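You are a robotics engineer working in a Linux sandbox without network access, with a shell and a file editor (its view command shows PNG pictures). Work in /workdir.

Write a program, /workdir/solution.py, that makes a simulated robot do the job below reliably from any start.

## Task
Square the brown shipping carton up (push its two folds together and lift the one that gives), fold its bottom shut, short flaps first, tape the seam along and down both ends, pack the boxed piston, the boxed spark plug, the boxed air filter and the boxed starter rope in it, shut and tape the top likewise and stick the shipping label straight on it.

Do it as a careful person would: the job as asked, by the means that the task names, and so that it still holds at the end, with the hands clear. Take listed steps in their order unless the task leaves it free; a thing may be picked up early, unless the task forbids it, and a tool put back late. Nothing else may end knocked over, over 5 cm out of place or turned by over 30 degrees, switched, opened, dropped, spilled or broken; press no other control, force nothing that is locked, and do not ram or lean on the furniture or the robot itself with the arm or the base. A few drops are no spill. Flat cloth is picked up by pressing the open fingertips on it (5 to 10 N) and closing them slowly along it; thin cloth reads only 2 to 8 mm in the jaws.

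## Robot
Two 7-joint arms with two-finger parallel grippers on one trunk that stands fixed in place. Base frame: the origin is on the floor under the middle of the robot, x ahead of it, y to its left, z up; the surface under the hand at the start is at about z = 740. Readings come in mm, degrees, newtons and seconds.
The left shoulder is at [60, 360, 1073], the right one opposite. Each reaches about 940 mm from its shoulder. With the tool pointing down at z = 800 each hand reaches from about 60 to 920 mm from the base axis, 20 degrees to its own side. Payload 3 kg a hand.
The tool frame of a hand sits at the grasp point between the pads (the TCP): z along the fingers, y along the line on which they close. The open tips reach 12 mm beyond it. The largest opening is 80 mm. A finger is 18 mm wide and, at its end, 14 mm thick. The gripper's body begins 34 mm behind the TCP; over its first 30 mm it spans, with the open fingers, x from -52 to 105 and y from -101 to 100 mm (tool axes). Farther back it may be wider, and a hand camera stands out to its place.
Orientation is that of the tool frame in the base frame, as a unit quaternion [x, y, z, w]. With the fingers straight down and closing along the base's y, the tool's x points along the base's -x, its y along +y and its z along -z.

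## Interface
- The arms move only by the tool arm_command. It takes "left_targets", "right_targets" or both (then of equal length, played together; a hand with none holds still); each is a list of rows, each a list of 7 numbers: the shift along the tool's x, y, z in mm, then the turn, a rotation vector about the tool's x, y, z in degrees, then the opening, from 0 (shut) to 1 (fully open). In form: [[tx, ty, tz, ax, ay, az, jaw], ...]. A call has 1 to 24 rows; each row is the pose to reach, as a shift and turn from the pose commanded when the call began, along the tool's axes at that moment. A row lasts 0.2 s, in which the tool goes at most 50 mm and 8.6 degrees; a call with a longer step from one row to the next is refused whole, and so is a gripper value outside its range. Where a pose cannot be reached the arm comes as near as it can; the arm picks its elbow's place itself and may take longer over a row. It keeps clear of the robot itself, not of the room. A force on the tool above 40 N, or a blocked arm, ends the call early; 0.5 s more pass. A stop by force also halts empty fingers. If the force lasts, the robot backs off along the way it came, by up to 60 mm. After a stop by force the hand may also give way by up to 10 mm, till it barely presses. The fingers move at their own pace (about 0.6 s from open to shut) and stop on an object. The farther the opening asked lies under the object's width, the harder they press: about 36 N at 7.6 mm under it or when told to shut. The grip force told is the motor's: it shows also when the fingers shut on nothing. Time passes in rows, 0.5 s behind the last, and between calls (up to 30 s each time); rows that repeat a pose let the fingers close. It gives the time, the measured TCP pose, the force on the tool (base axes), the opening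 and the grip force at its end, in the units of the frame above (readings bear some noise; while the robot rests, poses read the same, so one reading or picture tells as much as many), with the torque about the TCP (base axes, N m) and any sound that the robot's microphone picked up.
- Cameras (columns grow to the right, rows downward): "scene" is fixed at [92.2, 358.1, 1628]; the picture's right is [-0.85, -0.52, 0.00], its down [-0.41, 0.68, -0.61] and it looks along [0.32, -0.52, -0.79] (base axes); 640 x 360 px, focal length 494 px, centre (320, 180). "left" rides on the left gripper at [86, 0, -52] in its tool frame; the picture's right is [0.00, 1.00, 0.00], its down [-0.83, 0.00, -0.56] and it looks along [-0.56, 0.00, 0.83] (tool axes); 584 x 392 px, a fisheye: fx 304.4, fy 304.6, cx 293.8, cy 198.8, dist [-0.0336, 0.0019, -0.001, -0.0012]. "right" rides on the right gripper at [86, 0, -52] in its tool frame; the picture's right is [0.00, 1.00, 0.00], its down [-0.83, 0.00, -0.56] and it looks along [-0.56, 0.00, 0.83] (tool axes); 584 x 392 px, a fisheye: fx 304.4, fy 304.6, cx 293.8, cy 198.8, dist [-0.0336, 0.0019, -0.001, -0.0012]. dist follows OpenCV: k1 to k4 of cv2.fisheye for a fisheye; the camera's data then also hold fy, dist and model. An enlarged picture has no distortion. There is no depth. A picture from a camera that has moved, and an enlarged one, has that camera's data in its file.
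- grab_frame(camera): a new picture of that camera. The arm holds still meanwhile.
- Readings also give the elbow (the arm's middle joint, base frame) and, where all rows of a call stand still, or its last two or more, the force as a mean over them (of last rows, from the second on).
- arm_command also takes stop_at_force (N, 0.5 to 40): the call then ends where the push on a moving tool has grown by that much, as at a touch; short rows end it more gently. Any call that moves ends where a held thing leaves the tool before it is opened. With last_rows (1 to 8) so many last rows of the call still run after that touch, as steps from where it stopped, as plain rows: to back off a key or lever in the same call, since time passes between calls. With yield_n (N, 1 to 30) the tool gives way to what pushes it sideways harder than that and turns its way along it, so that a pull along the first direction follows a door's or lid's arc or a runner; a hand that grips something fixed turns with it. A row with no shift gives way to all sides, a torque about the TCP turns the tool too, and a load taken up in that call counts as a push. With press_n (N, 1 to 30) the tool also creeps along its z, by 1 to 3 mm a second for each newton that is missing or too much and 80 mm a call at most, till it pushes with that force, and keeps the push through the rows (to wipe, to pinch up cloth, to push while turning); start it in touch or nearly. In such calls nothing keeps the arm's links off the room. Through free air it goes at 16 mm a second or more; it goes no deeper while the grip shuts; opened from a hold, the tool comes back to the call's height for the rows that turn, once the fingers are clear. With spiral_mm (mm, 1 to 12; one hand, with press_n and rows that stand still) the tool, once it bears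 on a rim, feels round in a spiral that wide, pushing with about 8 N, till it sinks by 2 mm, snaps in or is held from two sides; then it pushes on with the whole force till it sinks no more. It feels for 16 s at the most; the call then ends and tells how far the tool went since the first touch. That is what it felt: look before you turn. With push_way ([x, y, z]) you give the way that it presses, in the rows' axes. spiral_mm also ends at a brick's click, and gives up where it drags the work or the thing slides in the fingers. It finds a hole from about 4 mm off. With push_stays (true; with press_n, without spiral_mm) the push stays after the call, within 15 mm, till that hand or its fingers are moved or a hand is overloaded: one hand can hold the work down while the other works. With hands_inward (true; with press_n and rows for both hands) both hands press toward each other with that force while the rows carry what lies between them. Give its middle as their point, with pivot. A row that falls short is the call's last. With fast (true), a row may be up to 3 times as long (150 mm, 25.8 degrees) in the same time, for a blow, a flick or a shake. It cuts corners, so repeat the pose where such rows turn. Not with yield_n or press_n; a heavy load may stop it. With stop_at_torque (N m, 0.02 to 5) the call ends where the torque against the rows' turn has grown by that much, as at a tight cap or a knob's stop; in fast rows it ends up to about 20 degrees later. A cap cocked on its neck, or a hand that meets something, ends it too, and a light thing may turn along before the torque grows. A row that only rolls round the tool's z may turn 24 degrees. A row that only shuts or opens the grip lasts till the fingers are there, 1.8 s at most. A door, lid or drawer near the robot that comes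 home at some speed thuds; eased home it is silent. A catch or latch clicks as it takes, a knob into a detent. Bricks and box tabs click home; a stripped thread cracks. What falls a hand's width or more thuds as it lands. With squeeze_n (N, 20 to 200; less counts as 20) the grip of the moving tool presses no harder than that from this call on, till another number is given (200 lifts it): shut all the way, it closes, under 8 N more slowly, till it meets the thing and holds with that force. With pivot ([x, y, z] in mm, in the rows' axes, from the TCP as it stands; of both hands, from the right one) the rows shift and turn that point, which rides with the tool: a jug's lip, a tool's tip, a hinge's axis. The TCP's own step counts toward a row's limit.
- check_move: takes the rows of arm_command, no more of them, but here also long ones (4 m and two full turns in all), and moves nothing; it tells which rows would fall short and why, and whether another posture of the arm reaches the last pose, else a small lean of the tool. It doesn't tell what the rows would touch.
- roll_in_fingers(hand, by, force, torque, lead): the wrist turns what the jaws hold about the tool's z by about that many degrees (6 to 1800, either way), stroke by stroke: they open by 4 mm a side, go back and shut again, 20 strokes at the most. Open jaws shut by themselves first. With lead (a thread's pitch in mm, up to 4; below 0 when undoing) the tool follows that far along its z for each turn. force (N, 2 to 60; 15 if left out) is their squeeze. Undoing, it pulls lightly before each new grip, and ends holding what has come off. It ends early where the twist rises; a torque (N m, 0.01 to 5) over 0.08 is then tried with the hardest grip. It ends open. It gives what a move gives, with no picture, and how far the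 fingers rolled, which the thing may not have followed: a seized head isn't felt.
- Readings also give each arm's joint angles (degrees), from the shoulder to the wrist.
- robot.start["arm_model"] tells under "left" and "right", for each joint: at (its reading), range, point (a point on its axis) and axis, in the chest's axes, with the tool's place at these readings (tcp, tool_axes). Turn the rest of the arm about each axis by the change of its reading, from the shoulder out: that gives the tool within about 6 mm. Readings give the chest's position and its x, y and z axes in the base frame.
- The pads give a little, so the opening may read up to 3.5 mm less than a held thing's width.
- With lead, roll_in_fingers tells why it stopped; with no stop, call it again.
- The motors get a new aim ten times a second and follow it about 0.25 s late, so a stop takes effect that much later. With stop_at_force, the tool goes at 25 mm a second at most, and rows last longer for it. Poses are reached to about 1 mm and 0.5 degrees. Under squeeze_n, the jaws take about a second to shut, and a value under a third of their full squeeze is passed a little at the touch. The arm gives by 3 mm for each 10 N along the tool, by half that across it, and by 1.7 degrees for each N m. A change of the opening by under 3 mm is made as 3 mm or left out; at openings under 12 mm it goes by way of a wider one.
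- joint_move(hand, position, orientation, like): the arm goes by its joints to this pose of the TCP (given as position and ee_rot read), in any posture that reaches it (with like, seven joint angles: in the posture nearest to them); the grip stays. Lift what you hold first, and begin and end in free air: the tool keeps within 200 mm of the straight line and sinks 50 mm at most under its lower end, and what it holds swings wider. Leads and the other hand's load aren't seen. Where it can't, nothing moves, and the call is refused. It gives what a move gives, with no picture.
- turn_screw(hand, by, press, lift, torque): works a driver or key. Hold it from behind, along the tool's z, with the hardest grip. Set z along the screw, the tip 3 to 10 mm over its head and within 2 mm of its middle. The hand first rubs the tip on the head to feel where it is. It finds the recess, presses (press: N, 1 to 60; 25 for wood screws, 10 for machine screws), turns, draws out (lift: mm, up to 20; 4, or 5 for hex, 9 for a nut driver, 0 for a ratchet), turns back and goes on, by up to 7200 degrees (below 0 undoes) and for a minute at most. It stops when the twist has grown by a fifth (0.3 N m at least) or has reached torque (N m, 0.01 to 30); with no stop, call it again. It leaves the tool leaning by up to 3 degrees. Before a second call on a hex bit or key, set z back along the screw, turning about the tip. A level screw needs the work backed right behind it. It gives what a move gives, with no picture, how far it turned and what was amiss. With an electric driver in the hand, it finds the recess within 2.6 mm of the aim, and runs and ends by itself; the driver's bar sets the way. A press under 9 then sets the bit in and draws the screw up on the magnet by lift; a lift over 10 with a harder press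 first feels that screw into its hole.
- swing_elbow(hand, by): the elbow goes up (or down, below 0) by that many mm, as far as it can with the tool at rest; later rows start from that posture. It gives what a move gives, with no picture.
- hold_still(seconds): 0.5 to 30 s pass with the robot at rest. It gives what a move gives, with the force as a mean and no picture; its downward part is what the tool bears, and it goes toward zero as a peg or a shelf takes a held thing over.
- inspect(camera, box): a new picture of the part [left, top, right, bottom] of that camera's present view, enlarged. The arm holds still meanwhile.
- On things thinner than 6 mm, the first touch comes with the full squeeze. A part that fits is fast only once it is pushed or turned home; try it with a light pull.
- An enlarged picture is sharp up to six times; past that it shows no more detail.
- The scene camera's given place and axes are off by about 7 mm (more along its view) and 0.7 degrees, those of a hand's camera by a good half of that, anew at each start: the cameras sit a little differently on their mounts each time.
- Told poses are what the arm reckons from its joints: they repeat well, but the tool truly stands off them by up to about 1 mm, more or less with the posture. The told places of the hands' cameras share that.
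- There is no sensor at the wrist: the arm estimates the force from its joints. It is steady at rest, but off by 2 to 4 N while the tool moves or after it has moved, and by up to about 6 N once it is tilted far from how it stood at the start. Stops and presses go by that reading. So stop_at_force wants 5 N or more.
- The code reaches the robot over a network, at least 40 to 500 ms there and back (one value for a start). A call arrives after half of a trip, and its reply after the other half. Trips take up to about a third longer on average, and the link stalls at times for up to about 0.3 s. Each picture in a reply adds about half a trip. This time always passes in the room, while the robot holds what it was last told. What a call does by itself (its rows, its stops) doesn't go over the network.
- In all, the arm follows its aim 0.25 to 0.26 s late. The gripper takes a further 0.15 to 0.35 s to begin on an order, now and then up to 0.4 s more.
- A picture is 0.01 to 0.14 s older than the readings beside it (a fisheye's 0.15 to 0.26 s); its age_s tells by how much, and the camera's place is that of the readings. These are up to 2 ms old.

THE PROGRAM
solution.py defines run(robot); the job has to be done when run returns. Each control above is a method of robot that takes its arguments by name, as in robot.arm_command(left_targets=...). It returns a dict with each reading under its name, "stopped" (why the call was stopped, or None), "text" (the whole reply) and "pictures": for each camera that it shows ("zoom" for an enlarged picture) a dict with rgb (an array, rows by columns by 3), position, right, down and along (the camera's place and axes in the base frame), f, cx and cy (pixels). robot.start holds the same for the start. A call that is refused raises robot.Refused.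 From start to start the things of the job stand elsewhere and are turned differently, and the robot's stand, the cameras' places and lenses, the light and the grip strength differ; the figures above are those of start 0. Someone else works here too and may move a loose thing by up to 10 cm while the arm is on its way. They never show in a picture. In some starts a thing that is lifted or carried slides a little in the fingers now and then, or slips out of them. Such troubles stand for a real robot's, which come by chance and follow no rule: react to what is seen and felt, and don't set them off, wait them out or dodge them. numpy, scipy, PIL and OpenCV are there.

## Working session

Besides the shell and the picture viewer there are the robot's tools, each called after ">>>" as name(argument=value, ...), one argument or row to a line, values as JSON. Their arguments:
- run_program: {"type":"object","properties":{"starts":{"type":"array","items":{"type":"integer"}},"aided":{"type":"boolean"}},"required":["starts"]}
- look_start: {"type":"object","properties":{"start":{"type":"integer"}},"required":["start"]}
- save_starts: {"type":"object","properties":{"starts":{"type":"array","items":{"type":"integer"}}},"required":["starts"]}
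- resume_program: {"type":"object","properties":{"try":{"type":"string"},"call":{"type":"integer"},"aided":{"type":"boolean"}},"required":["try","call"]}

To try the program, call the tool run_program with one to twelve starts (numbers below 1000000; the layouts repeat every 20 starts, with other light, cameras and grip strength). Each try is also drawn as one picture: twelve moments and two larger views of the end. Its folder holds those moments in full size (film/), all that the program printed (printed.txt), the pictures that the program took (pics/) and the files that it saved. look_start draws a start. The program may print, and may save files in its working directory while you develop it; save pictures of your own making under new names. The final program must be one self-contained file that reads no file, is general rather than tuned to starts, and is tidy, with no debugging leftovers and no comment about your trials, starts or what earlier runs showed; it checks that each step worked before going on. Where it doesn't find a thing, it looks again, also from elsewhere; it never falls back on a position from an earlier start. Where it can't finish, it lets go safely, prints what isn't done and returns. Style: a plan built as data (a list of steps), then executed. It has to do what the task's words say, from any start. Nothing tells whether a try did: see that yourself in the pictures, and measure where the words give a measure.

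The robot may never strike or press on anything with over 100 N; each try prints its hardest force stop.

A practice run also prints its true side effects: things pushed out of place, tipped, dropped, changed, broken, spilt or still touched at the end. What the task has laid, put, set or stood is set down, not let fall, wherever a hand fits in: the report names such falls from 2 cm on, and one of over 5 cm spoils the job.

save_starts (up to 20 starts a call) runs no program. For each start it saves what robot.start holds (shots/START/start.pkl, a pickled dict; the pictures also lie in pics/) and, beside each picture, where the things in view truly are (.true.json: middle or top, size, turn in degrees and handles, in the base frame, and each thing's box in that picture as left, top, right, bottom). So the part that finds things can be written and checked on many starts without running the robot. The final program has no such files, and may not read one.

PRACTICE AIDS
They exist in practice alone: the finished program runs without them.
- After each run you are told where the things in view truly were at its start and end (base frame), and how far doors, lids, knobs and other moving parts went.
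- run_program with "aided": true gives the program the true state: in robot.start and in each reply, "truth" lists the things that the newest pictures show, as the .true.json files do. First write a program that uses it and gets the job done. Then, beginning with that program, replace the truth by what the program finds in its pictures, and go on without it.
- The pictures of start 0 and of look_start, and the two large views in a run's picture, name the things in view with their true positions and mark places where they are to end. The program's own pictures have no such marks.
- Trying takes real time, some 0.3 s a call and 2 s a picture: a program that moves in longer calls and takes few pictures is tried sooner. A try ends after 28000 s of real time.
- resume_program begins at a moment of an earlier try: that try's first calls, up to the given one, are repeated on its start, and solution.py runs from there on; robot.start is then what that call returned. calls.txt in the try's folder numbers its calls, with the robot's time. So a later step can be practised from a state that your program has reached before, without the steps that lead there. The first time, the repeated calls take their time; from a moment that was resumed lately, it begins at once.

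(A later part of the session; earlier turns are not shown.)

View /workdir/tmp/a.png

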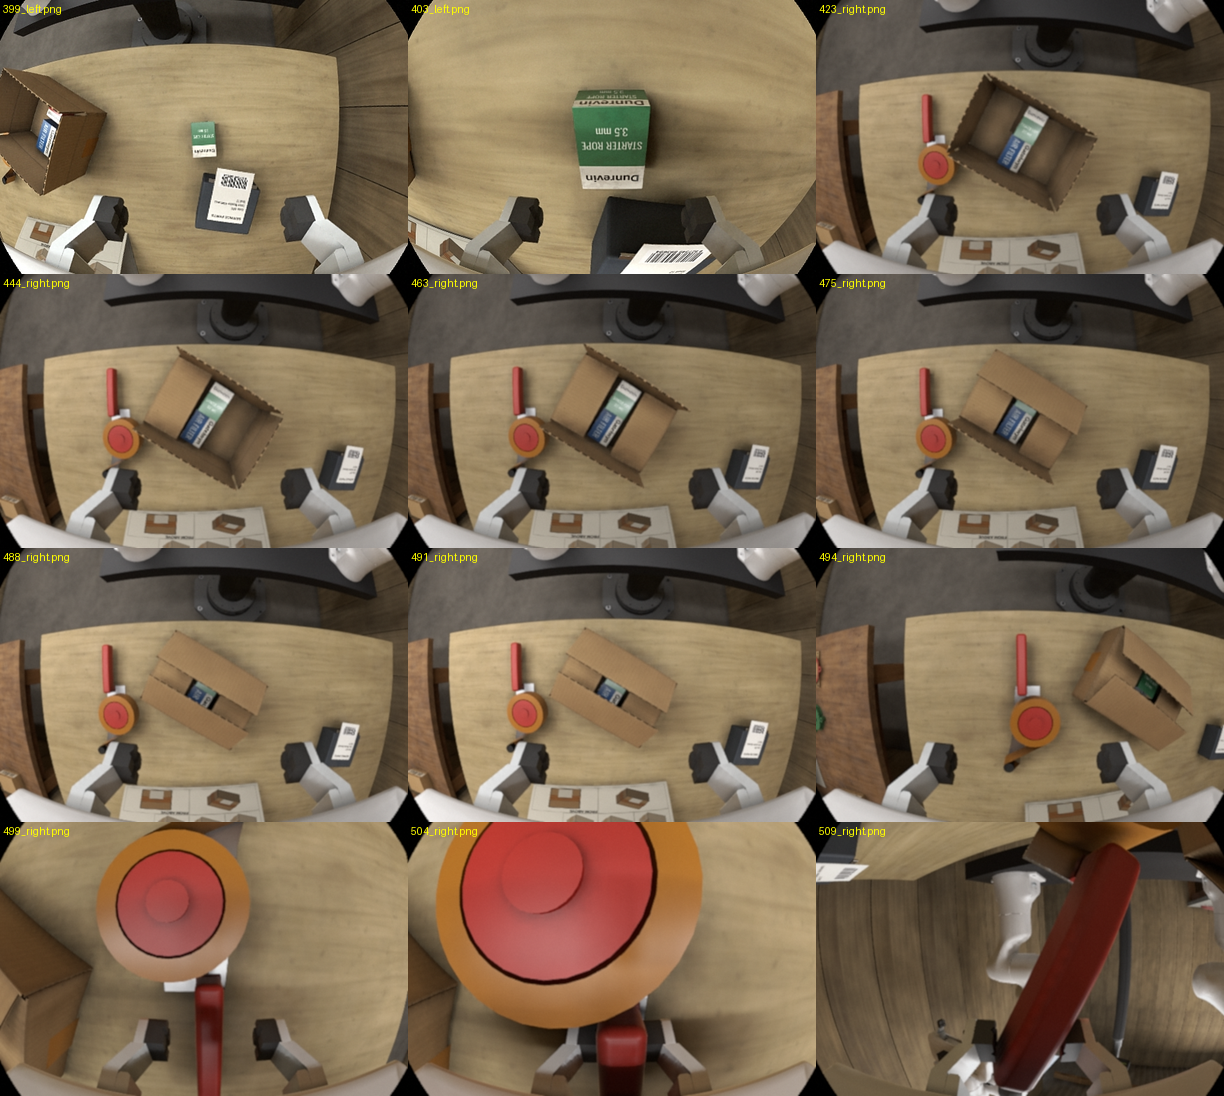

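```bash
cd /workdir; grep -n "def " src/skills.py | head -120; wc -l src/*.py
```

```text
19:def way_up(side, pose):
26:def entering(pairs):
31:def on_folds(fold, along, angle, slide, left_tilt, squeeze, right_tilt, press):
40:def squeezing(tube):
51:    def poses(self, c, yaw, roll, tilt, squeeze=12):
57:    def route(self, stages):
69:    def of(cls, carton, index):
76:    def point(self, angle, reach, off):
79:    def on_edge(self, angle, lift=0):
83:    def leading(self, angle, reach=48, off=0):
86:    def pinched(self, jaw):
90:def rolling(carton, along, height, lean=0):
97:def gun_way(gun, side='right'):
106:def laying_over(place):
113:def gun_route(carton):
120:def pressing(point, back, jaw, lean=25):
126:def straddling(carton, angle, lift=0):
133:def beside_seam(carton, lift):
137:def pinching(bend, forward, tilt, jaw=0, back=0):
145:def label_way(label):
152:def laying(carton, slope, tilt, lift=0, jaw=0, back=0):
161:def grips(box, obstacles):
174:def drags(box, way, obstacles):
183:def way_down(grip):
189:def shut(poses):
198:    def __init__(self, robot):
211:    def lift(self, side):
214:    def park(self, side):
218:    def approach(self, pairs):
225:    def withdraw(self, *sides):
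228:    def grasp(self, side, way, name, finder):
244:    def pick_up(self, side, width):
250:    def put_back(self, side):
264:    def release(self, side):
268:    def feel_for_loss(self, side):
278:    def back_off(self, side):
289:    def retire(self, side):
292:    def let_go(self):
302:    def see_carton(self, finder, z=TABLE):
309:    def see(self, name, side, finder):
314:    def clutter(self, but=None):
320:    def survey(self):
338:    def check_found(self):
341:    def choose_berth(self):
348:        def merit(place):
357:    def room_for_squaring(self, flat):
367:        def merit(goal):
378:    def make_room(self):
386:        def pair(k, height):
399:    def square_up(self):
405:        def leaning(*angles, press=0):
426:    def check_square(self):
431:    def transport(self, clasp, stages):
449:    def stand_up(self):
456:    def turn_upright(self):
467:    def berthed(self, finder, z):
478:    def check_standing(self, z):
485:    def tip_flap(self, flap, angle, final, dwell):
498:    def crease_flap(self, flap, dwell):
508:    def fold(self, z, index):
521:    def check_folded(self, z, index):
527:    def see_boxes(self, name):
534:    def draw_clear(self, name, obstacles):
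538:        def merit(way):
554:    def easiest(self, options):
564:    def pack(self, name):
594:    def check_packed(self, name):
602:    def room_for_hand(self, *poses):
605:    def take_gun(self, side, gun, route):
618:    def move_gun(self, side, gun, goal):
625:    def pass_gun(self):
630:        def merit(goal):
637:    def tip_gun(self, gun, home):
649:    def return_gun(self):
665:    def check_gun_back(self):
668:    def hold_shut(self, carton, route, hub):
684:    def bear(self, pose, normal, force, unloaded):
698:    def roll_tape(self, carton):
733:    def tape(self, z):
745:    def check_taped(self, z):
758:    def press(self, spot):
763:    def lay_label(self):
792:    def label_on_carton(self):
798:    def press_label(self):
807:    def check_label(self):
811:    def clear_hands(self):
815:    def check_clear(self):
   436 src/core.py
   125 src/dbg.py
    45 src/eyes_truth.py
   178 src/find.py
    56 src/plan.py
   817 src/skills.py
   300 src/view.py
  1957 total
```

```bash
cd /workdir; sed -n '1,18p;90,119p;183,300p' src/skills.py
```

```text
# ---------------------------------------------------------------- poses of the hands

ALOFT = 1270.0                          # the tape gun swings clear of the carton at this height
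CARRY = 1060.0                          # a box carried at this height clears the standing flaps
SQUARE_YAW = 266.0                      # the flat carton's heading at which both arms squeeze best
LEG = 48.0                              # how far the tape runs down an end wall
SAG = 4.0                               # how far the roller sinks when the gun is lifted by its handle
HANDLE_END = -92.0                      # from the gun's usual grip
LABEL_OFFSET = -43.0                    # from the seam to the label's middle
GUN_GRIP = tool_axes(vec(sin(26), 0, -cos(26)), X)      # so that the handle rests against the hand
GUN_RODS = [(vec(-105, 0, 0), vec(0, 0, 0), 16, 4), (vec(40, 5, 0), vec(170, -25, 0), 26, 5), (vec(48, 48, 0), vec(95, 48, 0), 28, 2)]
PARTS = {'tape gun': [(vec(-52, 0, 0), vec(130, 22, 28)), (vec(150, -15, 0), vec(80, 60, 52)),
                      *[(HUB, vec(a, b, 52)) for a, b in ((108, 40), (80, 80), (40, 108))]],
         'label': [(-FEEDER[2] / 2 * Z, LABEL + FEEDER[2] * Z), (vec(0, 26, -FEEDER[2] / 2), FEEDER)]}
RISING = [(2, 0, 3, 22, 12, 0), (7, 0, 3, 22, 12, 0), (12, 0, 3, 18, 12, 0), (20, 8, 3, 12, 14, 0), (30, 20, 3, 10, 18, 0),
          (45, 48, 3, 8, 24, 0), (60, 85, 14, 6, 30, 0), (75, 120, 28, 4, 38, 0), (84, 135, 34, 2, 44, 3), (90, 135, 34, 0, 46, 6)]


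def rolling(carton, along, height, lean=0):
    """The right hand's pose for the roller's axis that far along the seam and over it; lean tips the handle ahead."""
    nose, trail = -(Z * cos(lean) + carton.along * sin(lean)), Z * sin(lean) - carton.along * cos(lean)
    axes = np.column_stack([nose, trail, np.cross(nose, trail)])
    return Pose(carton.top + along * carton.along + height * Z - axes @ (ROLLER - SAG * Z), axes @ GUN_GRIP, 0)


def gun_way(gun, side='right'):
    """A hand's way down to the gun, kept off the shoulder. An upturned gun is taken by its handle's end, so that it hangs."""
    nose = heading(gun.yaw)
    grip = Pose(gun.c + HANDLE_END * nose - 11 * Z, tool_axes(-Z, nose), 46) if gun.lean else Pose(gun.c, gun.axes @ GUN_GRIP, 46)
    reach = level(grip.p - SHOULDER[side], 0)
    out, back = (unit(reach) * max(0, excess) for excess in (440 - np.linalg.norm(reach), np.linalg.norm(reach) - 600))
    return [grip.by(out - back).at(ALOFT), grip.by(out + 130 * Z), grip.by(out / 3 + 70 * Z), grip.by(35 * Z), grip]


def laying_over(place):
    """The way on which the hanging gun is swung past the vertical and laid on its other side, its nose pointing ahead."""
    arc = [Pose(place + (HANDLE_END + 320 * (1 - cos(angle))) * X + 290 * sin(angle) * Z, turn(Y, -min(55, 1.2 * angle)) @ tool_axes(-Z, -X), 46)
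           for angle in (90, 75, 60, 45, 30, 15, 7, 0)]
    return [Pose(at_ease('right', place, ALOFT), arc[-1].R, 46), arc[0].by(60 * Z), *arc]


def gun_route(carton):
    """The poses through which the gun passes when it tapes."""
    roller, near = partial(rolling, carton), -carton.across
    return [roller(-115, 0).by(160 * near).at(ALOFT), roller(-175, 50).by(110 * near), roller(-160, -60), roller(-130, 18), roller(-100, 12),
            roller(0, 12, 10), roller(112, 12, 10), roller(112, 12, 63), roller(135, -66, 63), roller(140, -66, 34), roller(200, 60, 25)]


def way_down(grip):
    """The left hand's way to a grip, from where the arm is at ease."""
    top = Pose(at_ease('left', grip.p, HIGH), tool_axes(-Z, level(grip.R[:, 0], 0)), grip.jaw)
    return [top, grip.by(120 * Z), grip.by(70 * Z), grip.by(35 * Z), grip]


def shut(poses):
    return [pose.opened(0) for pose in poses]


# ---------------------------------------------------------------- the job

class Job:
    """The steps of the job and their checks; each raises Trouble if it finds something amiss."""

    def __init__(self, robot):
        self.hands = Hands(robot)
        self.eyes = Eyes(robot, self.hands)
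        self.edge = self.berth = None
        self.carton = Carton(vec(500, -180, TABLE), 280)
        self.things = {}                # what lies on the table, by name
        self.held = {}                  # for a hand that holds something: its name and the way down to where it belongs
        self.homes = {}                 # where the things lay that have been picked up
        self.stacks = {-1: 0, 1: 0}     # heights of the near and the far stack in the carton
        self.sight = (None, None)       # the finder and the hands' state of the last look at the carton

    # ------------------------------------------------------------ small moves and looks

    def lift(self, side):
        self.hands.go(side, self.hands.aim[side].at(max(HIGH, self.hands.aim[side].p[2])), speed=35, loose=side not in self.held)

    def park(self, side):
        if max(self.hands.aim[side].gap(PARKED[side])) > 5:
            self.hands.ready(side, [PARKED[side]])

    def approach(self, pairs):
        """Brings both hands to just above the first of these pairs of poses, ready to follow them."""
        self.park('left')
        left, right = entering(pairs)
        self.hands.ready('left', left, self.hands.ready('right', right))
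        self.hands.both((left[1], right[1]), speed=35)

    def withdraw(self, *sides):
        self.hands.move(speed=30, loose=True, **{side: way_up(side, self.hands.aim[side]) for side in sides})

    def grasp(self, side, way, name, finder):
        """Goes down the way, sees from above the grip that the thing is still there, and shuts the fingers on it."""
        hands, thing, (*descent, close, grip) = self.hands, self.things[name], way
        hands.go(side, *descent, speed=35)
        hands.trim(side)
        view = self.eyes.view(side)
        sightings = (finder([view.from_nearer(by)], thing, 20) for by in (0, 5, -5, 10, -10))
        require(any(seen and np.linalg.norm(seen.c - thing.c) < 14 and abs(wrap(seen.yaw - thing.yaw)) < 8 for seen in sightings),
                f'the {name} is no longer where it was')
        hands.go(side, close, speed=15)
        hands.go(side, grip, touch=8)
        require(hands.pose(side).p[2] < grip.p[2] + 5, f'something is in the way to the {name}')
        hands.set_jaw(side, 0, 6)
        self.held[side] = name, way
        self.homes.setdefault(name, thing)

    def pick_up(self, side, width):
        hands, (name, (*descent, close, _)) = self.hands, self.held[side]
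        hands.go(side, close.opened(0), speed=7)
        require(abs(hands.pose(side).jaw - width) < 6, f'the {name} is not in the hand')
        hands.go(side, *shut(descent[::-1]), speed=25)

    def put_back(self, side):
        """Sets what the hand holds down where it belongs."""
        hands, (_, way) = self.hands, self.held[side]
        pose, top = hands.aim[side], way[0].p[2]
        eased = pose._replace(p=at_ease(side, pose.p, top))
        hands.go(side, pose.toward(eased, 4)[0].at(min(pose.p[2] + 100, top)), eased, speed=25)
        hands.ready(side, shut(way))
        hands.go(side, *shut(way[1:-1]), speed=25)
        hands.go(side, way[-1].opened(0).by(-3 * Z), touch=6)
        hands.set_jaw(side, way[-1].jaw)
        self.release(side)
        hands.go(side, way[-2], speed=12, loose=True)
        hands.go(side, *way[-3:0:-1], way[0].at(HIGH), speed=35)

    def release(self, side):
        self.held.pop(side, None)
        self.hands.arms[side].load = []

    def feel_for_loss(self, side):
        """If the fingers have shut on nothing, what they held is to be sought below them."""
        if side in self.held:
            self.hands.set_jaw(side, 0)
            pose, name = self.hands.pose(side), self.held[side][0]
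            if pose.jaw < 10:
                thing = self.things[name]
                self.things[name] = thing._replace(c=level(pose.p, thing.c[2]))
                self.release(side)

    def back_off(self, side):
        hands, pose = self.hands, self.hands.aim[side]
        if pose.p[2] < HIGH - 5:
            loose = pose if side in self.held else pose.opened(min(80, pose.jaw + 20))
            hands.go(side, *[loose] * 3, loose.by(20 * self.carton.outward(pose.p) + 10 * Z), speed=8, loose=True)
            hands.go(side, hands.aim[side].at(max(1015, pose.p[2] + 30)), speed=15, loose=True)
            if side not in self.held:
                if self.held:           # out from under the other arm
                    hands.shift(side, 80 * unit(level(SHOULDER[side] - pose.p, 0)) + 15 * Z, speed=15)
                self.withdraw(side)

    def retire(self, side):
        (self.put_back if side in self.held else self.park)(side)

    def let_go(self):
        """Backs both hands out of whatever they were at, the empty one first unless it is hindered, and puts back what they hold."""
        for order in (1, 1, -1, 1):
            try:
                for move, side in product((self.feel_for_loss, self.back_off, self.retire), sorted(SIDES, key=self.held.__contains__)[::order]):
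                    move(side)
                return
            except (Trouble, self.hands.robot.Refused) as trouble:
                print(f'A hand is hindered: {trouble}.')
```

```bash
cd /workdir; sed -n '600,757p' src/skills.py; cat src/plan.py
```

```text
    # ------------------------------------------------------------ taping

    def room_for_hand(self, *poses):
        return all(clearance([self.carton.box, self.things['leaflet']], hand_points(pose)) > 5 for pose in poses)

    def take_gun(self, side, gun, route):
        """Takes the gun in a posture from which the arm can go on along the route; returns where its red hub shows in the grip."""
        hands, way = self.hands, gun_way(gun, side)
        require(self.room_for_hand(way[-1]), 'there is no room to take the tape gun')
        postures = hands.arms[side].best_posture(route, hands.joints(side))[0]
        require(postures is not None, 'the tape gun cannot be brought there')
        hands.ready(side, [*way, *way[::-1]], like=postures[0])
        self.grasp(side, way, 'tape gun', find_gun)
        hub = self.eyes.reds(side)
        self.pick_up(side, HANDLE_WIDTH)
        hands.arms[side].load = [(a @ GUN_GRIP, b @ GUN_GRIP, radius, n) for a, b, radius, n in GUN_RODS]
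        return hub

    def move_gun(self, side, gun, goal):
        way = laying_over(goal.c) if gun.lean else gun_way(goal, side)
        self.take_gun(side, gun, way)
        self.held[side] = 'tape gun', way
        self.put_back(side)
        self.things['tape gun'] = goal

    def pass_gun(self):
        """With the left hand, lays the gun on a free spot where the right one can take it."""
        gun, obstacles = self.see('tape gun', 'left', find_gun), [*self.clutter(but='tape gun'), self.carton.box]
        require(not gun.lean, 'the tape gun lies upturned')

        def merit(goal):
            points = np.vstack([hand_points(gun_way(goal)[-1]), *(goal.part(*part).points() for part in PARTS['tape gun'])])
            return min(15, clearance(obstacles, points)) - np.linalg.norm(goal.c - SHOULDER['right']) / 30

        spots = grid((self.edge + 90, self.edge + 300, 8), (-30, 120, 6), (gun.c[2], gun.c[2], 1))
        self.move_gun('left', gun, max((Thing(c, yaw, gun.size) for c in spots for yaw in (0, 20, 40, 60)), key=merit))

    def tip_gun(self, gun, home):
        """Pushes a gun that stands on its edge over onto a side, away from the table's rim."""
        hands, aside = self.hands, heading(gun.yaw + 90)
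        aside *= np.sign((home.c - gun.c) @ aside + 60)
        first, last = (Pose(level(gun.c + k * aside, TABLE + 95 + TIP), tool_axes(-Z, -X), 0) for k in (-65, 30))
        require(self.room_for_hand(first, last), 'there is no room to tip the tape gun over')
        hands.ready('right', [first._replace(p=at_ease('right', first.p, HIGH)), first.by(100 * Z), first, last, last.by(100 * Z)])
        hands.go('right', first.by(100 * Z), first, speed=25)
        hands.go('right', last, speed=5)
        self.things['tape gun'] = home._replace(c=level(gun.c + 50 * aside - 73 * heading(gun.yaw), home.c[2]), yaw=gun.yaw)
        self.withdraw('right')

    def return_gun(self):
        """Sees that the gun lies where it was taken from; if not, it is tipped, turned over or passed as needed, and brought there."""
        for _ in range(5 if 'tape gun' in self.homes else 0):
            gun, home = self.see('tape gun', 'right', find_gun), self.homes['tape gun']
            if gun.lean == 90:
                self.tip_gun(gun, home)
            elif gun.lean:
                self.move_gun('right', gun, home._replace(c=vec(self.edge + 150, -600, home.c[2]), yaw=0))
            elif np.linalg.norm(gun.c - home.c) < 22 and abs(wrap(gun.yaw - home.yaw)) < 12:
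                del self.homes['tape gun']
                break
            elif gun.c[1] > (130 if self.hands.ease('right', gun_way(gun)) > 8 else -100):
                self.pass_gun()
            else:
                self.move_gun('right', gun, home)

    def check_gun_back(self):
        require('tape gun' not in self.homes, 'the tape gun is not in its place')

    def hold_shut(self, carton, route, hub):
        """Brings the gun to the seam's first end and presses the long flaps down with the left hand."""
        hands = self.hands
        postures = hands.ready('right', route)
        hands.go('right', *route[1:3], speed=20)
        require((self.eyes.reds('right') & hub).sum() > .83 * hub.sum(), 'the tape gun has slid in the hand')
        above, flat, aside = straddling(carton, 35, 25), straddling(carton, 90), beside_seam(carton, 0)
        entry = above.by(200 * heading(148) + 60 * Z)       # beside the right arm, and well off its shoulder
        hands.ready('left', [entry, above, flat, flat, aside, aside], postures[[2, 2, 2, 4, 4, 5]])
        hands.go('left', above, speed=30)
        hands.trim('left')
        hands.go('left', *[straddling(carton, angle) for angle in (35, *range(42, 91, 6))], speed=4)
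        require(hands.pose('left').p[2] - flat.p[2] < 10, 'the long flaps are jammed')
        hands.go('left', flat.by(-14 * Z), speed=2)
        require(-11 < hands.pose('left').p[2] - flat.p[2] < 4, 'the long flaps are not held flat')

    def bear(self, pose, normal, force, unloaded):
        """Eases the roller onto a face till it bears on it with this force; returns the shift that took."""
        hands, arm = self.hands, pose.R @ GUN_GRIP.T @ ROLLER / 1000
        compliance, weights = .25 + 18 * np.sum(np.cross(arm, normal) ** 2), vec(1, 18)[:, None]
        wrenches = np.array([(weights * [axis, np.cross(arm, axis)]).ravel() for axis in np.eye(3)]).T
        shift = 0
        for _ in range(12):
            hands.go('right', pose.by(-shift * normal), speed=3)
            missing = force - normal @ np.linalg.lstsq(wrenches, (weights * (hands.wrench('right') - unloaded)).ravel())[0]
            if abs(missing) < force / 5:
                return -shift * normal
            shift += np.clip(missing * compliance, -3, 3)
        raise Trouble('the roller does not meet the carton')

    def roll_tape(self, carton):
        """Rolls the tape up the first end, along the seam and down the other end, and cuts it.

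        On the first end the long gun prises the grip open, which bears short presses better than a steady push.
        """
        hands, roller, along = self.hands, partial(rolling, carton), carton.along
        hands.go('right', roller(-155, -LEG), speed=10)
        hands.trim('right')
        off = self.bear(roller(-142, -LEG), -along, 3, hands.wrench('right'))
        hands.heard.clear()
        presses = [(depth, height) for height in np.linspace(-LEG, -5, 5) for depth in (-143, -131)]
        hands.go('right', *[roller(*at).by(off) for at in (*presses, (-131, 12), (-129, 19))], speed=6)
        require(hands.hears('rip'), 'the tape does not take on the carton')
        hands.go('right', roller(-114, 19), speed=4)
        off = self.bear(roller(-110, 13), Z, 9, hands.wrench('right')) + 4 * Z
        hands.go('right', roller(-100, 9).by(off), speed=4)
        require(hands.pose('right').jaw < HANDLE_WIDTH + 3, 'the roller is caught')
        hands.go('left', straddling(carton, 90, 25), beside_seam(carton, 25), beside_seam(carton, 6), speed=15, spin=6)
        hands.go('left', beside_seam(carton, -14), speed=2)
        hands.go('right', roller(-40, 9, 10).by(off), roller(112, 9, 10).by(off), speed=8)
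        hands.go('right', *[roller(112, 9 - lean / 40, lean).by(off) for lean in (25, 40, 52, 63)], speed=8, spin=2.5)
        hands.go('right', *[roller(*at, 63).by(off) for at in ((124, 7), (134, 5), (143, -1), (147, -19), (143, -19))], speed=4)
        hands.trim('right')
        unloaded = hands.wrench('right')
        off = self.bear(roller(139, -19, 63), along, 6, unloaded)
        off += self.bear(roller(139, -34, 63).by(off), along, 6, unloaded)
        hands.go('right', roller(139, -LEG, 63).by(off), speed=4)
        hands.heard.clear()
        for lean in (50, 44, 41, 38, 35, 32):
            hands.go('right', roller(128 + max(12, 26 * cos(lean) - 11 * sin(lean)), -LEG, lean).by(off), speed=3, spin=2)
            if hands.hears('snap'):
                break
        hands.go('right', roller(165, -LEG, lean), speed=5)
        hands.go('right', roller(200, 60, 25), speed=15)

    def tape(self, z):
        self.return_gun()
        carton = self.berthed(find_folded_carton, z)
        gun, route = self.see('tape gun', 'right', find_gun), gun_route(carton)
        require(not gun.lean, 'the tape gun lies upturned')
        hub = self.take_gun('right', gun, route)
        self.hold_shut(carton, route, hub)
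        self.roll_tape(carton)
        self.withdraw('left')
        self.park('left')
        self.put_back('right')

    def check_taped(self, z):
        """Sees that the flaps stay shut, and that the tape runs along the seam and down both ends."""
        carton = self.see_carton(find_shut_carton, z)
        seam = taped_share(self.eyes.views['right'], carton.top - 110 * carton.along, 220 * carton.along, carton.across)
        require(seam > .8, 'the seam is not taped')
        for side, k in (('right', 1), ('left', -1)):
            end = carton.top + k * (LENGTH / 2 + BOARD) * carton.along
            self.park(SIDES[side == 'left'])
            view = self.eyes.look(side, at_ease(side, end + k * 250 * carton.along, HIGH + 20), end)
            require(taped_share(view, end - 10 * Z, -28 * Z, carton.across) > .6, f'the tape does not run down the {side} end')

    # ------------------------------------------------------------ label


# ---------------------------------------------------------------- the plan

Step = namedtuple('Step', 'name action check vital', defaults=[True])
ATTEMPTS = 6


def shutting(end, z):
    flaps = ('first short', 'second short', 'first long', 'second long')
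    return [*[Step(f'fold the {flap} {end} flap', partial(Job.fold, z=z, index=index), partial(Job.check_folded, z=z, index=index))
              for index, flap in enumerate(flaps)],
            Step(f'tape the {end}', partial(Job.tape, z=z), partial(Job.check_taped, z=z)),
            Step('have the tape gun back in its place', Job.return_gun, Job.check_gun_back, vital=False)]


PLAN = [
    Step('find the things', Job.survey, Job.check_found),
    Step('square the carton up', Job.square_up, Job.check_square),
    Step('stand the carton bottom up', Job.stand_up, partial(Job.check_standing, z=ON_FLAPS)),
    *shutting('bottom', ON_FLAPS),
    Step('turn the carton upright', Job.turn_upright, partial(Job.check_standing, z=UPRIGHT)),
    *[Step(f'pack the {name}', partial(Job.pack, name=name), partial(Job.check_packed, name=name)) for name in BOXES],
    *shutting('top', UPRIGHT),
    Step('lay the label on', Job.lay_label, Job.label_on_carton),
    Step('press the label down', Job.press_label, Job.check_label),
    Step('clear the hands', Job.clear_hands, Job.check_clear),
]


def succeeds(job, name, deed):
    try:
        deed(job)
    except (Trouble, job.hands.robot.Refused) as trouble:
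        print(f'Trying to {name}: {trouble}.')
        job.let_go()
        return False
    return True


def carry_out(job, step):
    """Tries the step till its check passes."""
    for _ in range(ATTEMPTS):
        succeeds(job, step.name, step.action)
        if job.held:
            break
        if succeeds(job, step.name, step.check):
            return True
    return False


def run(robot):
    job, undone = Job(robot), []
    for step in PLAN:
        if job.held or any(earlier.vital for earlier in undone) or not carry_out(job, step):
            undone.append(step)
    print('Not done: ' + '; '.join(step.name for step in undone) + '.' if undone else 'The carton is packed, taped and labelled.')
```

```bash
cd /workdir; sed -n '190,436p' src/core.py; ls runs/103_start1011 runs/103_start1011/film
```

```text
def at_ease(side, point, z):
    """The nearest point at this height that the arm reaches with ease."""
    reach = level(point - SHOULDER[side], 0)
    return level(SHOULDER[side] + unit(reach) * np.clip(np.linalg.norm(reach), 380, 570 - .6 * max(0, z - 1150)), z)


class Arm:
    """Kinematics of one arm for many postures at once; foretells how it follows a path."""

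    def __init__(self, start, side):
        model, chest = start['arm_model'][side], vec(*start['chest position'])
        self.at = vec(*model['at'])
        self.low, self.high = np.array(model['range'], float).T
        self.points = np.array(model['point']) + chest
        self.axes = np.array([unit(vec(*axis)) for axis in model['axis']])
        self.tcp, self.R = vec(*model['tcp']) + chest, np.array(model['tool_axes']).T
        self.forearm = (self.points[4] - self.points[3]) @ self.axes[4]
        self.load = []                  # rods (from, to, radius, balls) of what the hand carries, in its frame
        self.obstacles = []             # tall things on the table

    def forward(self, Q):
        R, shift, points, axes = np.tile(np.eye(3), (len(Q), 1, 1)), 0, [], []
        for i in range(7):
            points.append(R @ self.points[i] + shift)
            axes.append(R @ self.axes[i])
            R = R @ Rotation.from_rotvec(np.radians(Q[:, i:i + 1] - self.at[i]) * self.axes[i]).as_matrix()
            shift = points[-1] - R @ self.points[i]
        return R @ self.tcp + shift, R @ self.R, np.stack(points, 1), np.stack(axes, 1)

    def pose(self, posture):
        p, R, *_ = self.forward(posture[None])
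        return Pose(p[0], R[0], 0)

    def step(self, Q, pose, damping=1e-5):
        p, R, points, axes = self.forward(Q)
        error = np.c_[(pose.p - p) / 1000, Rotation.from_matrix(pose.R @ R.transpose(0, 2, 1)).as_rotvec()]
        J = np.concatenate([np.cross(axes, p[:, None] - points) / 1000, axes], 2)
        change = np.degrees(J @ np.linalg.solve(J.transpose(0, 2, 1) @ J + damping * np.eye(6), error[..., None]))[..., 0]
        size = abs(change).max(1)
        return Q + change * np.minimum(1, 25 / (size + 1e-9))[:, None], size

    def balls(self, Q):
        """The links and the load as balls: (posture, ball, [x, y, z, radius])."""
        p, R, points, axes = self.forward(Q)
        rods = [(points[:, 1], points[:, 2], 68, 5), (points[:, 3] - 40 * axes[:, 3], points[:, 3] + 40 * axes[:, 3], 60, 2),
                (points[:, 4] - self.forearm * axes[:, 4], points[:, 4], 60, 7),
                (points[:, 4] - 45 * axes[:, 5], points[:, 4] + 45 * axes[:, 5], 55, 2)]
        rods += [(p + R @ a, p + R @ b, radius, n) for a, b, radius, n in HAND_RODS + self.load]
        return np.stack([np.c_[a + k * (b - a), np.full(len(Q), radius)] for a, b, radius, n in rods for k in np.linspace(0, 1, n)], 1)

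    def room(self, balls):
        """Margin to the room's wall and the obstacles."""
        centres, radii = balls[..., :3], balls[..., 3]
        return np.min([LEFT_BOUND - centres[..., 1] - radii] + [thing.distances(centres) - radii + 16 for thing in self.obstacles], (0, 2)) / 2

    def comfort(self, Q, other):
        """Margin to joint ends, a tight elbow, singular postures, table, mast, room and the other arm's balls."""
        balls = self.balls(Q)
        centres, radii = balls[..., :3], balls[0, :, 3]
        elbow, wrist = centres[:, 5:7].mean(1), centres[:, 14:16]
        folded = self.high[3] + 11 * np.minimum(0, sin(Q[:, 4])) * abs(sin(Q[:, 2]))
        margins = [np.minimum(Q - self.low, self.high - Q).min(1), 1.5 * (folded - Q[:, 3]), Q[:, 5] - 3,
                   1 + np.hypot(Q[:, 1], abs(Q[:, 2]) - 90) / 2, (elbow[:, 2] - 1020) / 4, (wrist[..., 2].min(1) - 820) / 2,
                   (np.hypot(centres[..., 0], centres[..., 1]) - radii - 60).min(1) / 3, self.room(balls)]
        if other is not None:
            apart = cdist(centres.reshape(-1, 3), other[:, :3]).reshape(len(Q), len(radii), -1) - radii[:, None] - other[:, 3]
            margins.append(apart.min((1, 2)) / 2)
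        return np.min(margins, 0)

    def follow(self, Q, path, others):
        """Postures at the path's poses, with the least and the mean comfort on the way."""
        trace, margins = [Q], [self.comfort(Q, others[0])]
        for a, b, before, after in zip(path, path[1:], others, others[1:]):
            n = steps_between(a, b, 25, 6)
            for k, pose in enumerate(a.toward(b, n), 1):
                Q, size = self.step(Q, pose)
                Q, rest = self.step(Q, pose)
                other = None if before is None or after is None else before + (after - before) * k / n
                margins.append(np.min([self.comfort(Q, other), 45 - 1.2 * size, 40 - 10 * rest], 0))
            trace.append(Q)
        return np.stack(trace, 1), np.min(margins, 0), np.mean(margins, 0)

    def best_posture(self, path, now, others=None, like=None):
        """The best way to follow the path, as postures at its poses, and the least comfort on it."""
        Q = np.random.default_rng(0).uniform([-70, -20, -70, 70, -130, 10, -190], [70, 50, 70, 160, 130, 150, 100], (120, 7))
        if like is not None:
            Q[::2, :3] += like[:3]
        for i in range(30):
            Q, size = self.step(Q, path[0], 1e-2 if i < 15 else 1e-5)
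            Q = np.clip(Q, self.low, self.high)
        Q = Q[size < .1]
        if not len(Q):
            return None, -99
        traces, least, mean = self.follow(Q, path, others or [None] * len(path))
        least = np.min([least] + [self.room(self.balls(now + k * (Q - now))) for k in (.2, .4, .6, .8)], 0)
        far = abs(Q[:, 2]) + abs(Q - now).max(1) if like is None else 2 * abs(Q - like).sum(1)
        best = np.argmax(np.minimum(least, 22) + .05 * mean - .015 * far)
        return traces[best], least[best]


class Hands:
    """Moves the hands along poses given in the base frame."""

    def __init__(self, robot):
        self.robot, self.reply, self.heard = robot, robot.start, []
        self.arms = {side: Arm(robot.start, side) for side in SIDES}
        self.aim = {side: self.pose(side) for side in SIDES}

    def pose(self, side):
        R = Rotation.from_quat(self.reply[side + '_ee_rot']).as_matrix()
        return Pose(vec(*self.reply[side + '_position']), R, self.reply[side + '_gripper_width'])

    def force(self, side):
        return vec(*self.reply[side + '_wrist_force'])

    def wrench(self, side):
        return np.array([self.reply[side + '_wrist_force'], self.reply[side + '_torque']])

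    def joints(self, side):
        return vec(*self.reply[side + '_joint angles'])

    def hears(self, sound):
        return any(sound in line for line in self.heard)

    def adopt(self, side):
        self.aim[side] = self.pose(side).opened(self.aim[side].jaw)

    def trim(self, *sides):
        """In free air: takes up the small drift between where the hands were sent and where they are."""
        for side in sides:
            self.aim[side] = self.aim[side]._replace(p=self.pose(side).p)

    def move(self, speed=45, spin=8, touch=None, loose=False, **paths):
        """Plays the hands' paths together, at most `speed` mm and `spin` degrees a row.

        With `touch` (N) the move ends at a contact and tells so. With `loose` it goes on where
        something leaves the fingers. Any other stop is Trouble.
        """
        sides = list(paths)
        rows, last = [], [self.aim[side] for side in sides]
        for poses in zip(*paths.values()):
            n = max(steps_between(a, b, speed, spin) for a, b in zip(last, poses))
            rows += zip(*(a.toward(b, n) for a, b in zip(last, poses)))
            last = poses
        while rows:
            starts = [self.aim[side] for side in sides]
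            n = next((i for i, row in enumerate(rows[:24]) if any(a.gap(b)[1] > 150 for a, b in zip(starts, row))), 24)
            call, rows = rows[:n], rows[n:]
            args = {'stop_at_force': touch} if touch else {}
            for side, start, poses in zip(sides, starts, zip(*call)):
                args[side + '_targets'] = [np.r_[start.R.T @ (q.p - start.p), Rotation.from_matrix(start.R.T @ q.R).as_rotvec(degrees=True),
                                                 np.clip(q.jaw / 80, 0, 1)].tolist() for q in poses]
                self.aim[side] = poses[-1]
            self.reply = self.robot.arm_command(**args)
            self.heard += [line for line in self.reply['text'].splitlines() if 'heard' in line]
            why = self.reply['stopped'] or ('out of reach' if 'out of reach' in self.reply['text'] else None)
            if why:
                for side in sides:
                    self.adopt(side)
                if touch and ('as much as was asked' in why or 'passed its limit' in why):
                    return True
                if not (loose and 'left the tool' in why):
                    raise Trouble(why)
                rest = [call[-1]] + rows
                return self.move(speed, spin, touch, loose, **dict(zip(sides, zip(*rest))))
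        return False

    def go(self, side, *path, **options):
        return self.move(**{side: path}, **options)

    def both(self, *pairs, **options):
        return self.move(**dict(zip(SIDES, zip(*pairs))), **options)

    def shift(self, side, by, **options):
        return self.go(side, self.aim[side].by(by), **options)

    def set_jaw(self, side, jaw, rows=4):
        self.go(side, *[self.aim[side].opened(jaw)] * rows, loose=True)

    def wait(self, seconds):
        self.reply = self.robot.hold_still(seconds=seconds)

    def ease(self, side, path):
        """The margin with which the arm can follow the path from its best posture."""
        return self.arms[side].best_posture(path, self.joints(side))[1]

    def swing(self, side, pose, posture):
        """Goes to the pose by the joints; tells whether the arm found a way."""
        try:
            self.reply = self.robot.joint_move(hand=side, position=pose.p.tolist(), like=posture.tolist(),
                                               orientation=Rotation.from_matrix(pose.R).as_quat().tolist())
        except self.robot.Refused:
            return False
        self.aim[side] = pose.opened(self.aim[side].jaw)
        if self.reply['stopped']:
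            self.adopt(side)
            raise Trouble(self.reply['stopped'])
        return True

    def detour(self, side, path, postures, others):
        """Reaches the path where the arm finds no way to the first of the postures by itself:
        along its joints' line, in a posture nearer to the present one, or by way of its parking place."""
        arm, start, now = self.arms[side], self.aim[side], self.joints(side)
        between = now + np.outer((.25, .5, .75), postures[0] - now)
        vias = [via.at(max(via.p[2], min(start.p[2], path[0].p[2]))).opened(start.jaw) for via in map(arm.pose, between)]
        if arm.follow(now[None], [start, *vias], others[:1] * 4)[1][0] > 3:
            self.go(side, *vias, speed=30)
            if self.swing(side, path[0], postures[0]):
                return postures
            traces, least, _ = arm.follow(self.joints(side)[None], [vias[-1], *path], others)
            if least[0] > 0:
                return traces[0, 1:]
        for _ in range(12):
            between = arm.step(between, path[0])[0]
        for trace, least, _ in zip(*arm.follow(between, path, others[1:])):
            if least > 3 and self.swing(side, path[0], trace[0]):
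                return trace
        require(self.swing(side, PARKED[side].at(max(HIGH, path[0].p[2])), arm.at) and self.swing(side, path[0], postures[0]),
                f'the {side} arm finds no way there')
        return postures

    def ready(self, side, path, partner=None, like=None):
        """Brings a raised hand to the path's first pose, in a posture from which the arm can follow the rest.

        `partner` gives the other arm's postures along the path, if that moves too; `like` is a posture to keep near.
        Returns this arm's postures along the path.
        """
        other = SIDES[side == 'left']
        arm, now = self.arms[side], self.joints(side)
        standing = self.arms[other].balls(self.joints(other)[None])[0]
        others = [standing] * len(path) if partner is None else list(self.arms[other].balls(partner))
        traces, least, _ = arm.follow(now[None], [self.aim[side], *path], [standing, *others])
        trace, direct = traces[0, 1:], least[0]
        if direct < 14 or like is not None:
            better, margin = arm.best_posture(path, now, others, now if arm.load else like)
            if max(direct, margin) < 0:
                raise Trouble(f'the {side} arm has no posture for this')
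            if margin > (direct + 3 if like is None else 3):
                if self.swing(side, path[0], better[0]):
                    trace, reached = better, self.joints(side)
                    if arm.follow(reached[None], path, others)[1][0] < min(margin, 14) - 2:     # the arm ends a little off the posture asked for
                        self.swing(side, path[0], 2 * better[0] - reached)
                elif direct < 3:
                    trace = self.detour(side, path, better, [standing, *others])
        if abs(self.aim[side].jaw - path[0].jaw) > 1 or max(self.aim[side].gap(path[0])) > 2:
            self.go(side, path[0])
        return trace
runs/103_start1011:
calls.txt
film
film.png
pics
printed.txt
solution.py

runs/103_start1011/film:
00_0s.png
01_44s.png
02_88s.png
03_115s.png
04_162s.png
05_227s.png
06_324s.png
07_452s.png
08_630s.png
09_741s.png
10_868s.png
11_994s.png
```

```bash
cd /workdir; cat src/mk; sed -n '1,125p' src/dbg.py; ls -d runs/*11 | tail -8
```

```text
#!/usr/bin/env python3
"""src/mk [-f] [try first_step] [-l last_step] [-x extra.py]: builds solution.py (-f: final, without the development part)"""
import sys, os, pickle, base64, glob, py_compile
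os.chdir('/workdir'); a = sys.argv[1:]
def opt(flag):
    if flag in a: i = a.index(flag); v = a[i + 1]; del a[i:i + 2]; return v
last, extra = opt('-l'), opt('-x')
s = '\n\n\n'.join(open(f'src/{f}.py').read().strip('\n') for f in ('core', 'view', 'find', 'skills', 'plan')) + '\n'
if '-f' not in a:
    state, first, call = '', 0, 0
    if a:
        d = glob.glob(f'runs/{a[0]}*')[0]; first = int(a[1]); call, st = pickle.load(open(f'{d}/s{first:02d}.pkl', 'rb')); state = base64.b64encode(pickle.dumps(st)).decode()
        print('resume', os.path.basename(d), call)
    s += '\n' + open('dev/model.py').read() + f'\nSTATE, FIRST, LAST, CALL0 = {state!r}, {first}, {int(last) + 1 if last else None}, {call}\n' + open('src/dbg.py').read()
    if extra: s += '\n' + open(extra).read()
open('solution.py', 'w').write(s); py_compile.compile('solution.py', doraise=True); print('ok', s.count('\n'), 'lines')


# ================================================================ development only
import sys, pickle, builtins, traceback, time, base64
from PIL import Image
np.set_printoptions(precision=1, suppress=True, linewidth=200)
_LOG = open('log.txt', 'w')
def log(*a): builtins.print(*a, file=_LOG, flush=True)
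def print(*a): builtins.print(*a); log('PRINT', *a)
def truth(rep):
    t = rep.get('truth')
    if isinstance(t, dict): t = t['things']
    return {x['name']: x for x in t or []}
def angles(T):
    c = T.get('brown shipping carton')
    return (f"{c['centre']} {c['yaw']:.0f} {c['tilt']} " if c else '') + ' '.join(sorted(''.join(w[0] for w in n.split()[3:]).rstrip('f') + f"={t['now']:.0f}" for n, t in T.items() if 'now' in t and n.split()[3:] not in (['back', 'wall'],) and (abs(t['now']) > 3.5)))
def true_carton(T):
    g = lambda n, k='centre': vec(*T['brown shipping carton' + n][k]) if 'brown shipping carton' + n in T else None
    pairs = [(g(' left wall'), g(' right wall')), (g(''), g(' back wall'))]
    cs = [(a + b) / 2 for a, b in pairs if a is not None and b is not None]
    t = T.get('brown shipping carton')
    return (np.mean(cs, 0), t['yaw']) if cs and t else None
class Spy:
    def __init__(s, robot):
        s._r = robot; s.start = dict(robot.start); s.Refused = robot.Refused; s.n = 0; s.T = {}; s.where = {}; s.t = 0
        if 'arm_model' not in s.start: s.start['arm_model'] = MODEL['arm_model']; s.start['chest position'] = MODEL['chest position']
    def __getattr__(s, k):
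        f = getattr(s._r, k)
        def call(**kw):
            try: r = f(**kw)
            except s.Refused as e: log('   REFUSED', k, str(e)[:150]); raise
            s.n += 1; s.t = r.get('time', s.t)
            if k == 'grab_frame':
                s.T = truth(r)
                for n, t in s.T.items():
                    if 'centre' in t and (n == 'brown shipping carton' or 'carton' not in n):
                        if n in s.where and 'carton' not in n and np.linalg.norm(s.where[n] - t['centre']) > 12: log('   MOVED', n, s.where[n], t['centre'], t['yaw'], t.get('tilt'))
                        s.where[n] = vec(*t['centre'])
            if k == 'joint_move': log('   jm', kw['hand'], vec(*r[kw['hand'] + '_joint angles']).round(), 'like', vec(*kw['like'][:3]).round())
            for l in r['text'].split('\n'):
                if l and (('heard' in l) or 'leant' in l or 'out of reach' in l): log(f'   > #{s.n}', l[:150])
            if r.get('stopped') and 'as much as' not in r['stopped']: log(f'   STOP #{s.n}', r['stopped'][:160])
            return r
        return call
_move = Hands.move
def move(self, *a, **k):
    try: return _move(self, *a, **k)
    finally:
        f = sys._getframe(1)
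        while f.f_code.co_name in ('go', 'both', 'shift', 'set_jaw', 'move'): f = f.f_back
        s = ''.join(f" | {side[0]} z{self.pose(side).p[2]:.0f} d{self.pose(side).p - self.aim[side].p} F{self.force(side)} w{self.pose(side).jaw}" + (f" g{self.reply[side + '_finger_force']:.0f} T{(self.wrench(side)[1] * 100).round()}" if self.aim[side].jaw == 0 else '') for side in SIDES if self.aim[side].p[2] < HIGH - 5 or self.aim[side].jaw == 0)
        s += ''.join(f" | q{side[0]} {self.joints(side).round().astype(int).tolist()}".replace(', ', ',') for side in SIDES if side in k)
        if s: log(f"  . #{self.robot.n} {f.f_code.co_name}+{f.f_lineno - f.f_code.co_firstlineno}{s}")
Hands.move = move
_fit, FITS = fit, []
def fit(*a):
    f = _fit(*a); FITS.append(f); return f
_view, NV = Eyes.view, [0]
def view(self, side):
    v = _view(self, side); NV[0] += 1; job = JOB[0]
    pickle.dump(dict(pic=v.picture, T=self.robot.T, mount=self.mounts[side], pose=tuple(self.hands.pose(side)), step=STEP[0], carton=job.carton and tuple(job.carton)), open(f'v{NV[0]:02d}.pkl', 'wb'))
    return v
Eyes.view = view
_reds, REDS = Eyes.reds, []
def reds(self, side):
    r = _reds(self, side)
    if sys._getframe(1).f_code.co_name == 'hold_shut': log('   hub share', round((r & REDS[-1]).sum() / REDS[-1].sum(), 3), REDS[-1].sum(), r.sum())
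    REDS.append(r); return r
Eyes.reds = reds
def logged(name):
    f = globals()[name]
    def g(*a):
        t0 = time.process_time(); r = f(*a); T = JOB[0].hands.robot.T; err = ''
        key = {'find_gun': 'red tape gun', 'find_label': 'shipping label', 'find_box': 'boxed ' + str(a[0])}.get(name)
        if r and key in T:
            c = vec(*T[key]['centre']) + (turn(Z, T[key]['yaw']) @ vec(-37.1, -16.9 * cos(r.lean), 0) if name == 'find_gun' else 0); err = f"err {(r.c - c)[:2]} {wrap(r.yaw - T[key]['yaw'], 90):.1f}"
        if r and isinstance(r, Carton):
            t = true_carton(T); err = (f'err {(r.c - t[0])[:2]} {wrap(r.yaw - t[1], 90):.1f}' if t else '') + f' skew {r.skew:.0f} {vec(*r.flaps).round()} | {angles(T).split("]")[-1]}'
        log(f'   v{NV[0]:02d}', name[5:], *a[:name == 'find_box'], '/'.join(f'{x.edges:.2f},{x.paint:.2f}' for x in FITS).replace('0.', '.'), f'{r.c[:2]} {r.yaw:.1f}' if r else 'NONE', err, f'{time.process_time() - t0:.0f}s'); FITS.clear()
        return r
    globals()[name] = g
for _n in ('find_tube', 'find_carton', 'find_shut_carton', 'find_gun', 'find_box', 'find_label', 'find_leaflet'): logged(_n)
_tp = taped_share
def taped_share(*a): r = _tp(*a); log(f'   v{NV[0]:02d} taped', round(float(r), 2)); return r
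def after(name, side):
    f = getattr(Job, name)
    def g(self, *a): r = f(self, *a); shot(self, side, f'{name}{NV[0]}'); T = self.hands.robot.T.get('red tape gun'); p = self.hands.pose('right'); log('   gun in hand', T and ((vec(*T['centre']) - p.p) @ p.R @ GUN_GRIP.T, T['yaw'], T['tilt']), name == 'hold_shut' and [(n[22:], (np.array([self.carton.along, self.carton.across]) @ (vec(*t['centre']) - self.carton.top)).round().tolist()) for n, t in self.hands.robot.T.items() if 'centre' in t and n[22:] in ('left wall', 'right wall', 'front bottom flap')]); return r
    setattr(Job, name, g)
for _n in ('take_gun', 'hold_shut', 'roll_tape'): after(_n, 'right')
_succeeds = succeeds
def succeeds(job, name, deed):
    def traced(job):
        try: deed(job)
        except Trouble: log('   @', [f'{f.name}' for f in traceback.extract_tb(sys.exc_info()[2])][1:]); raise
    return _succeeds(job, name, traced)
JOB, STEP = [None], ['']
def plain(x):
    if isinstance(x, dict): return {k: plain(v) for k, v in x.items()}
    if isinstance(x, (Thing, Carton, Pose)): return (type(x).__name__, tuple(x))
    return x
def rich(x):
    if isinstance(x, dict): return {k: rich(v) for k, v in x.items()}
    if isinstance(x, tuple): return globals()[x[0]](*x[1])
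    return x
def shot(job, side, name):
    rep = job.hands.robot.grab_frame(camera=side); Image.fromarray(rep['pictures'][side]['rgb']).save(name + '.png')
    pickle.dump(dict(pic=rep['pictures'][side], T=truth(rep), mount=job.eyes.mounts.get(side), pose=side in SIDES and tuple(job.hands.pose(side)), carton=tuple(job.carton)), open(f'w_{name}.pkl', 'wb'))
def start_job(robot):
    job = JOB[0] = Job(Spy(robot))
    if STATE:
        st = rich(pickle.loads(base64.b64decode(STATE))); st.pop('rests', 0); st.pop('lost', 0); job.eyes.mounts = st.pop('mounts'); job.hands.aim = st.pop('aim'); job.__dict__.update(st)
        for arm in job.hands.arms.values(): arm.obstacles = [job.things['leaflet']]
    return job
def run(robot):
    job = start_job(robot); t0 = time.time()
    for i, step in list(enumerate(PLAN))[FIRST:LAST]:
        STEP[0] = step.name; log(f'== {i} {step.name} [{job.hands.robot.t:.0f}s] #{job.hands.robot.n} real {time.time() - t0:.0f}')
        st = {k: v for k, v in job.__dict__.items() if k not in ('hands', 'eyes', 'sight')}
        pickle.dump((CALL0 + job.hands.robot.n, plain(dict(st, mounts=job.eyes.mounts, aim=job.hands.aim))), open(f's{i:02d}.pkl', 'wb'))
        try: ok = carry_out(job, step)
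        except Exception: log(traceback.format_exc()[-900:]); builtins.print('CRASH', step.name); return
        if not ok:
            print('GAVE UP', step.name)
            if step.vital or job.held: return
    log('== end', f'[{job.hands.robot.t:.0f}s] real {time.time() - t0:.0f}'); builtins.print('done')
runs/056_start111
runs/061_start311
runs/076_start511
runs/093_start711
runs/101_start911
runs/103_start1011
```

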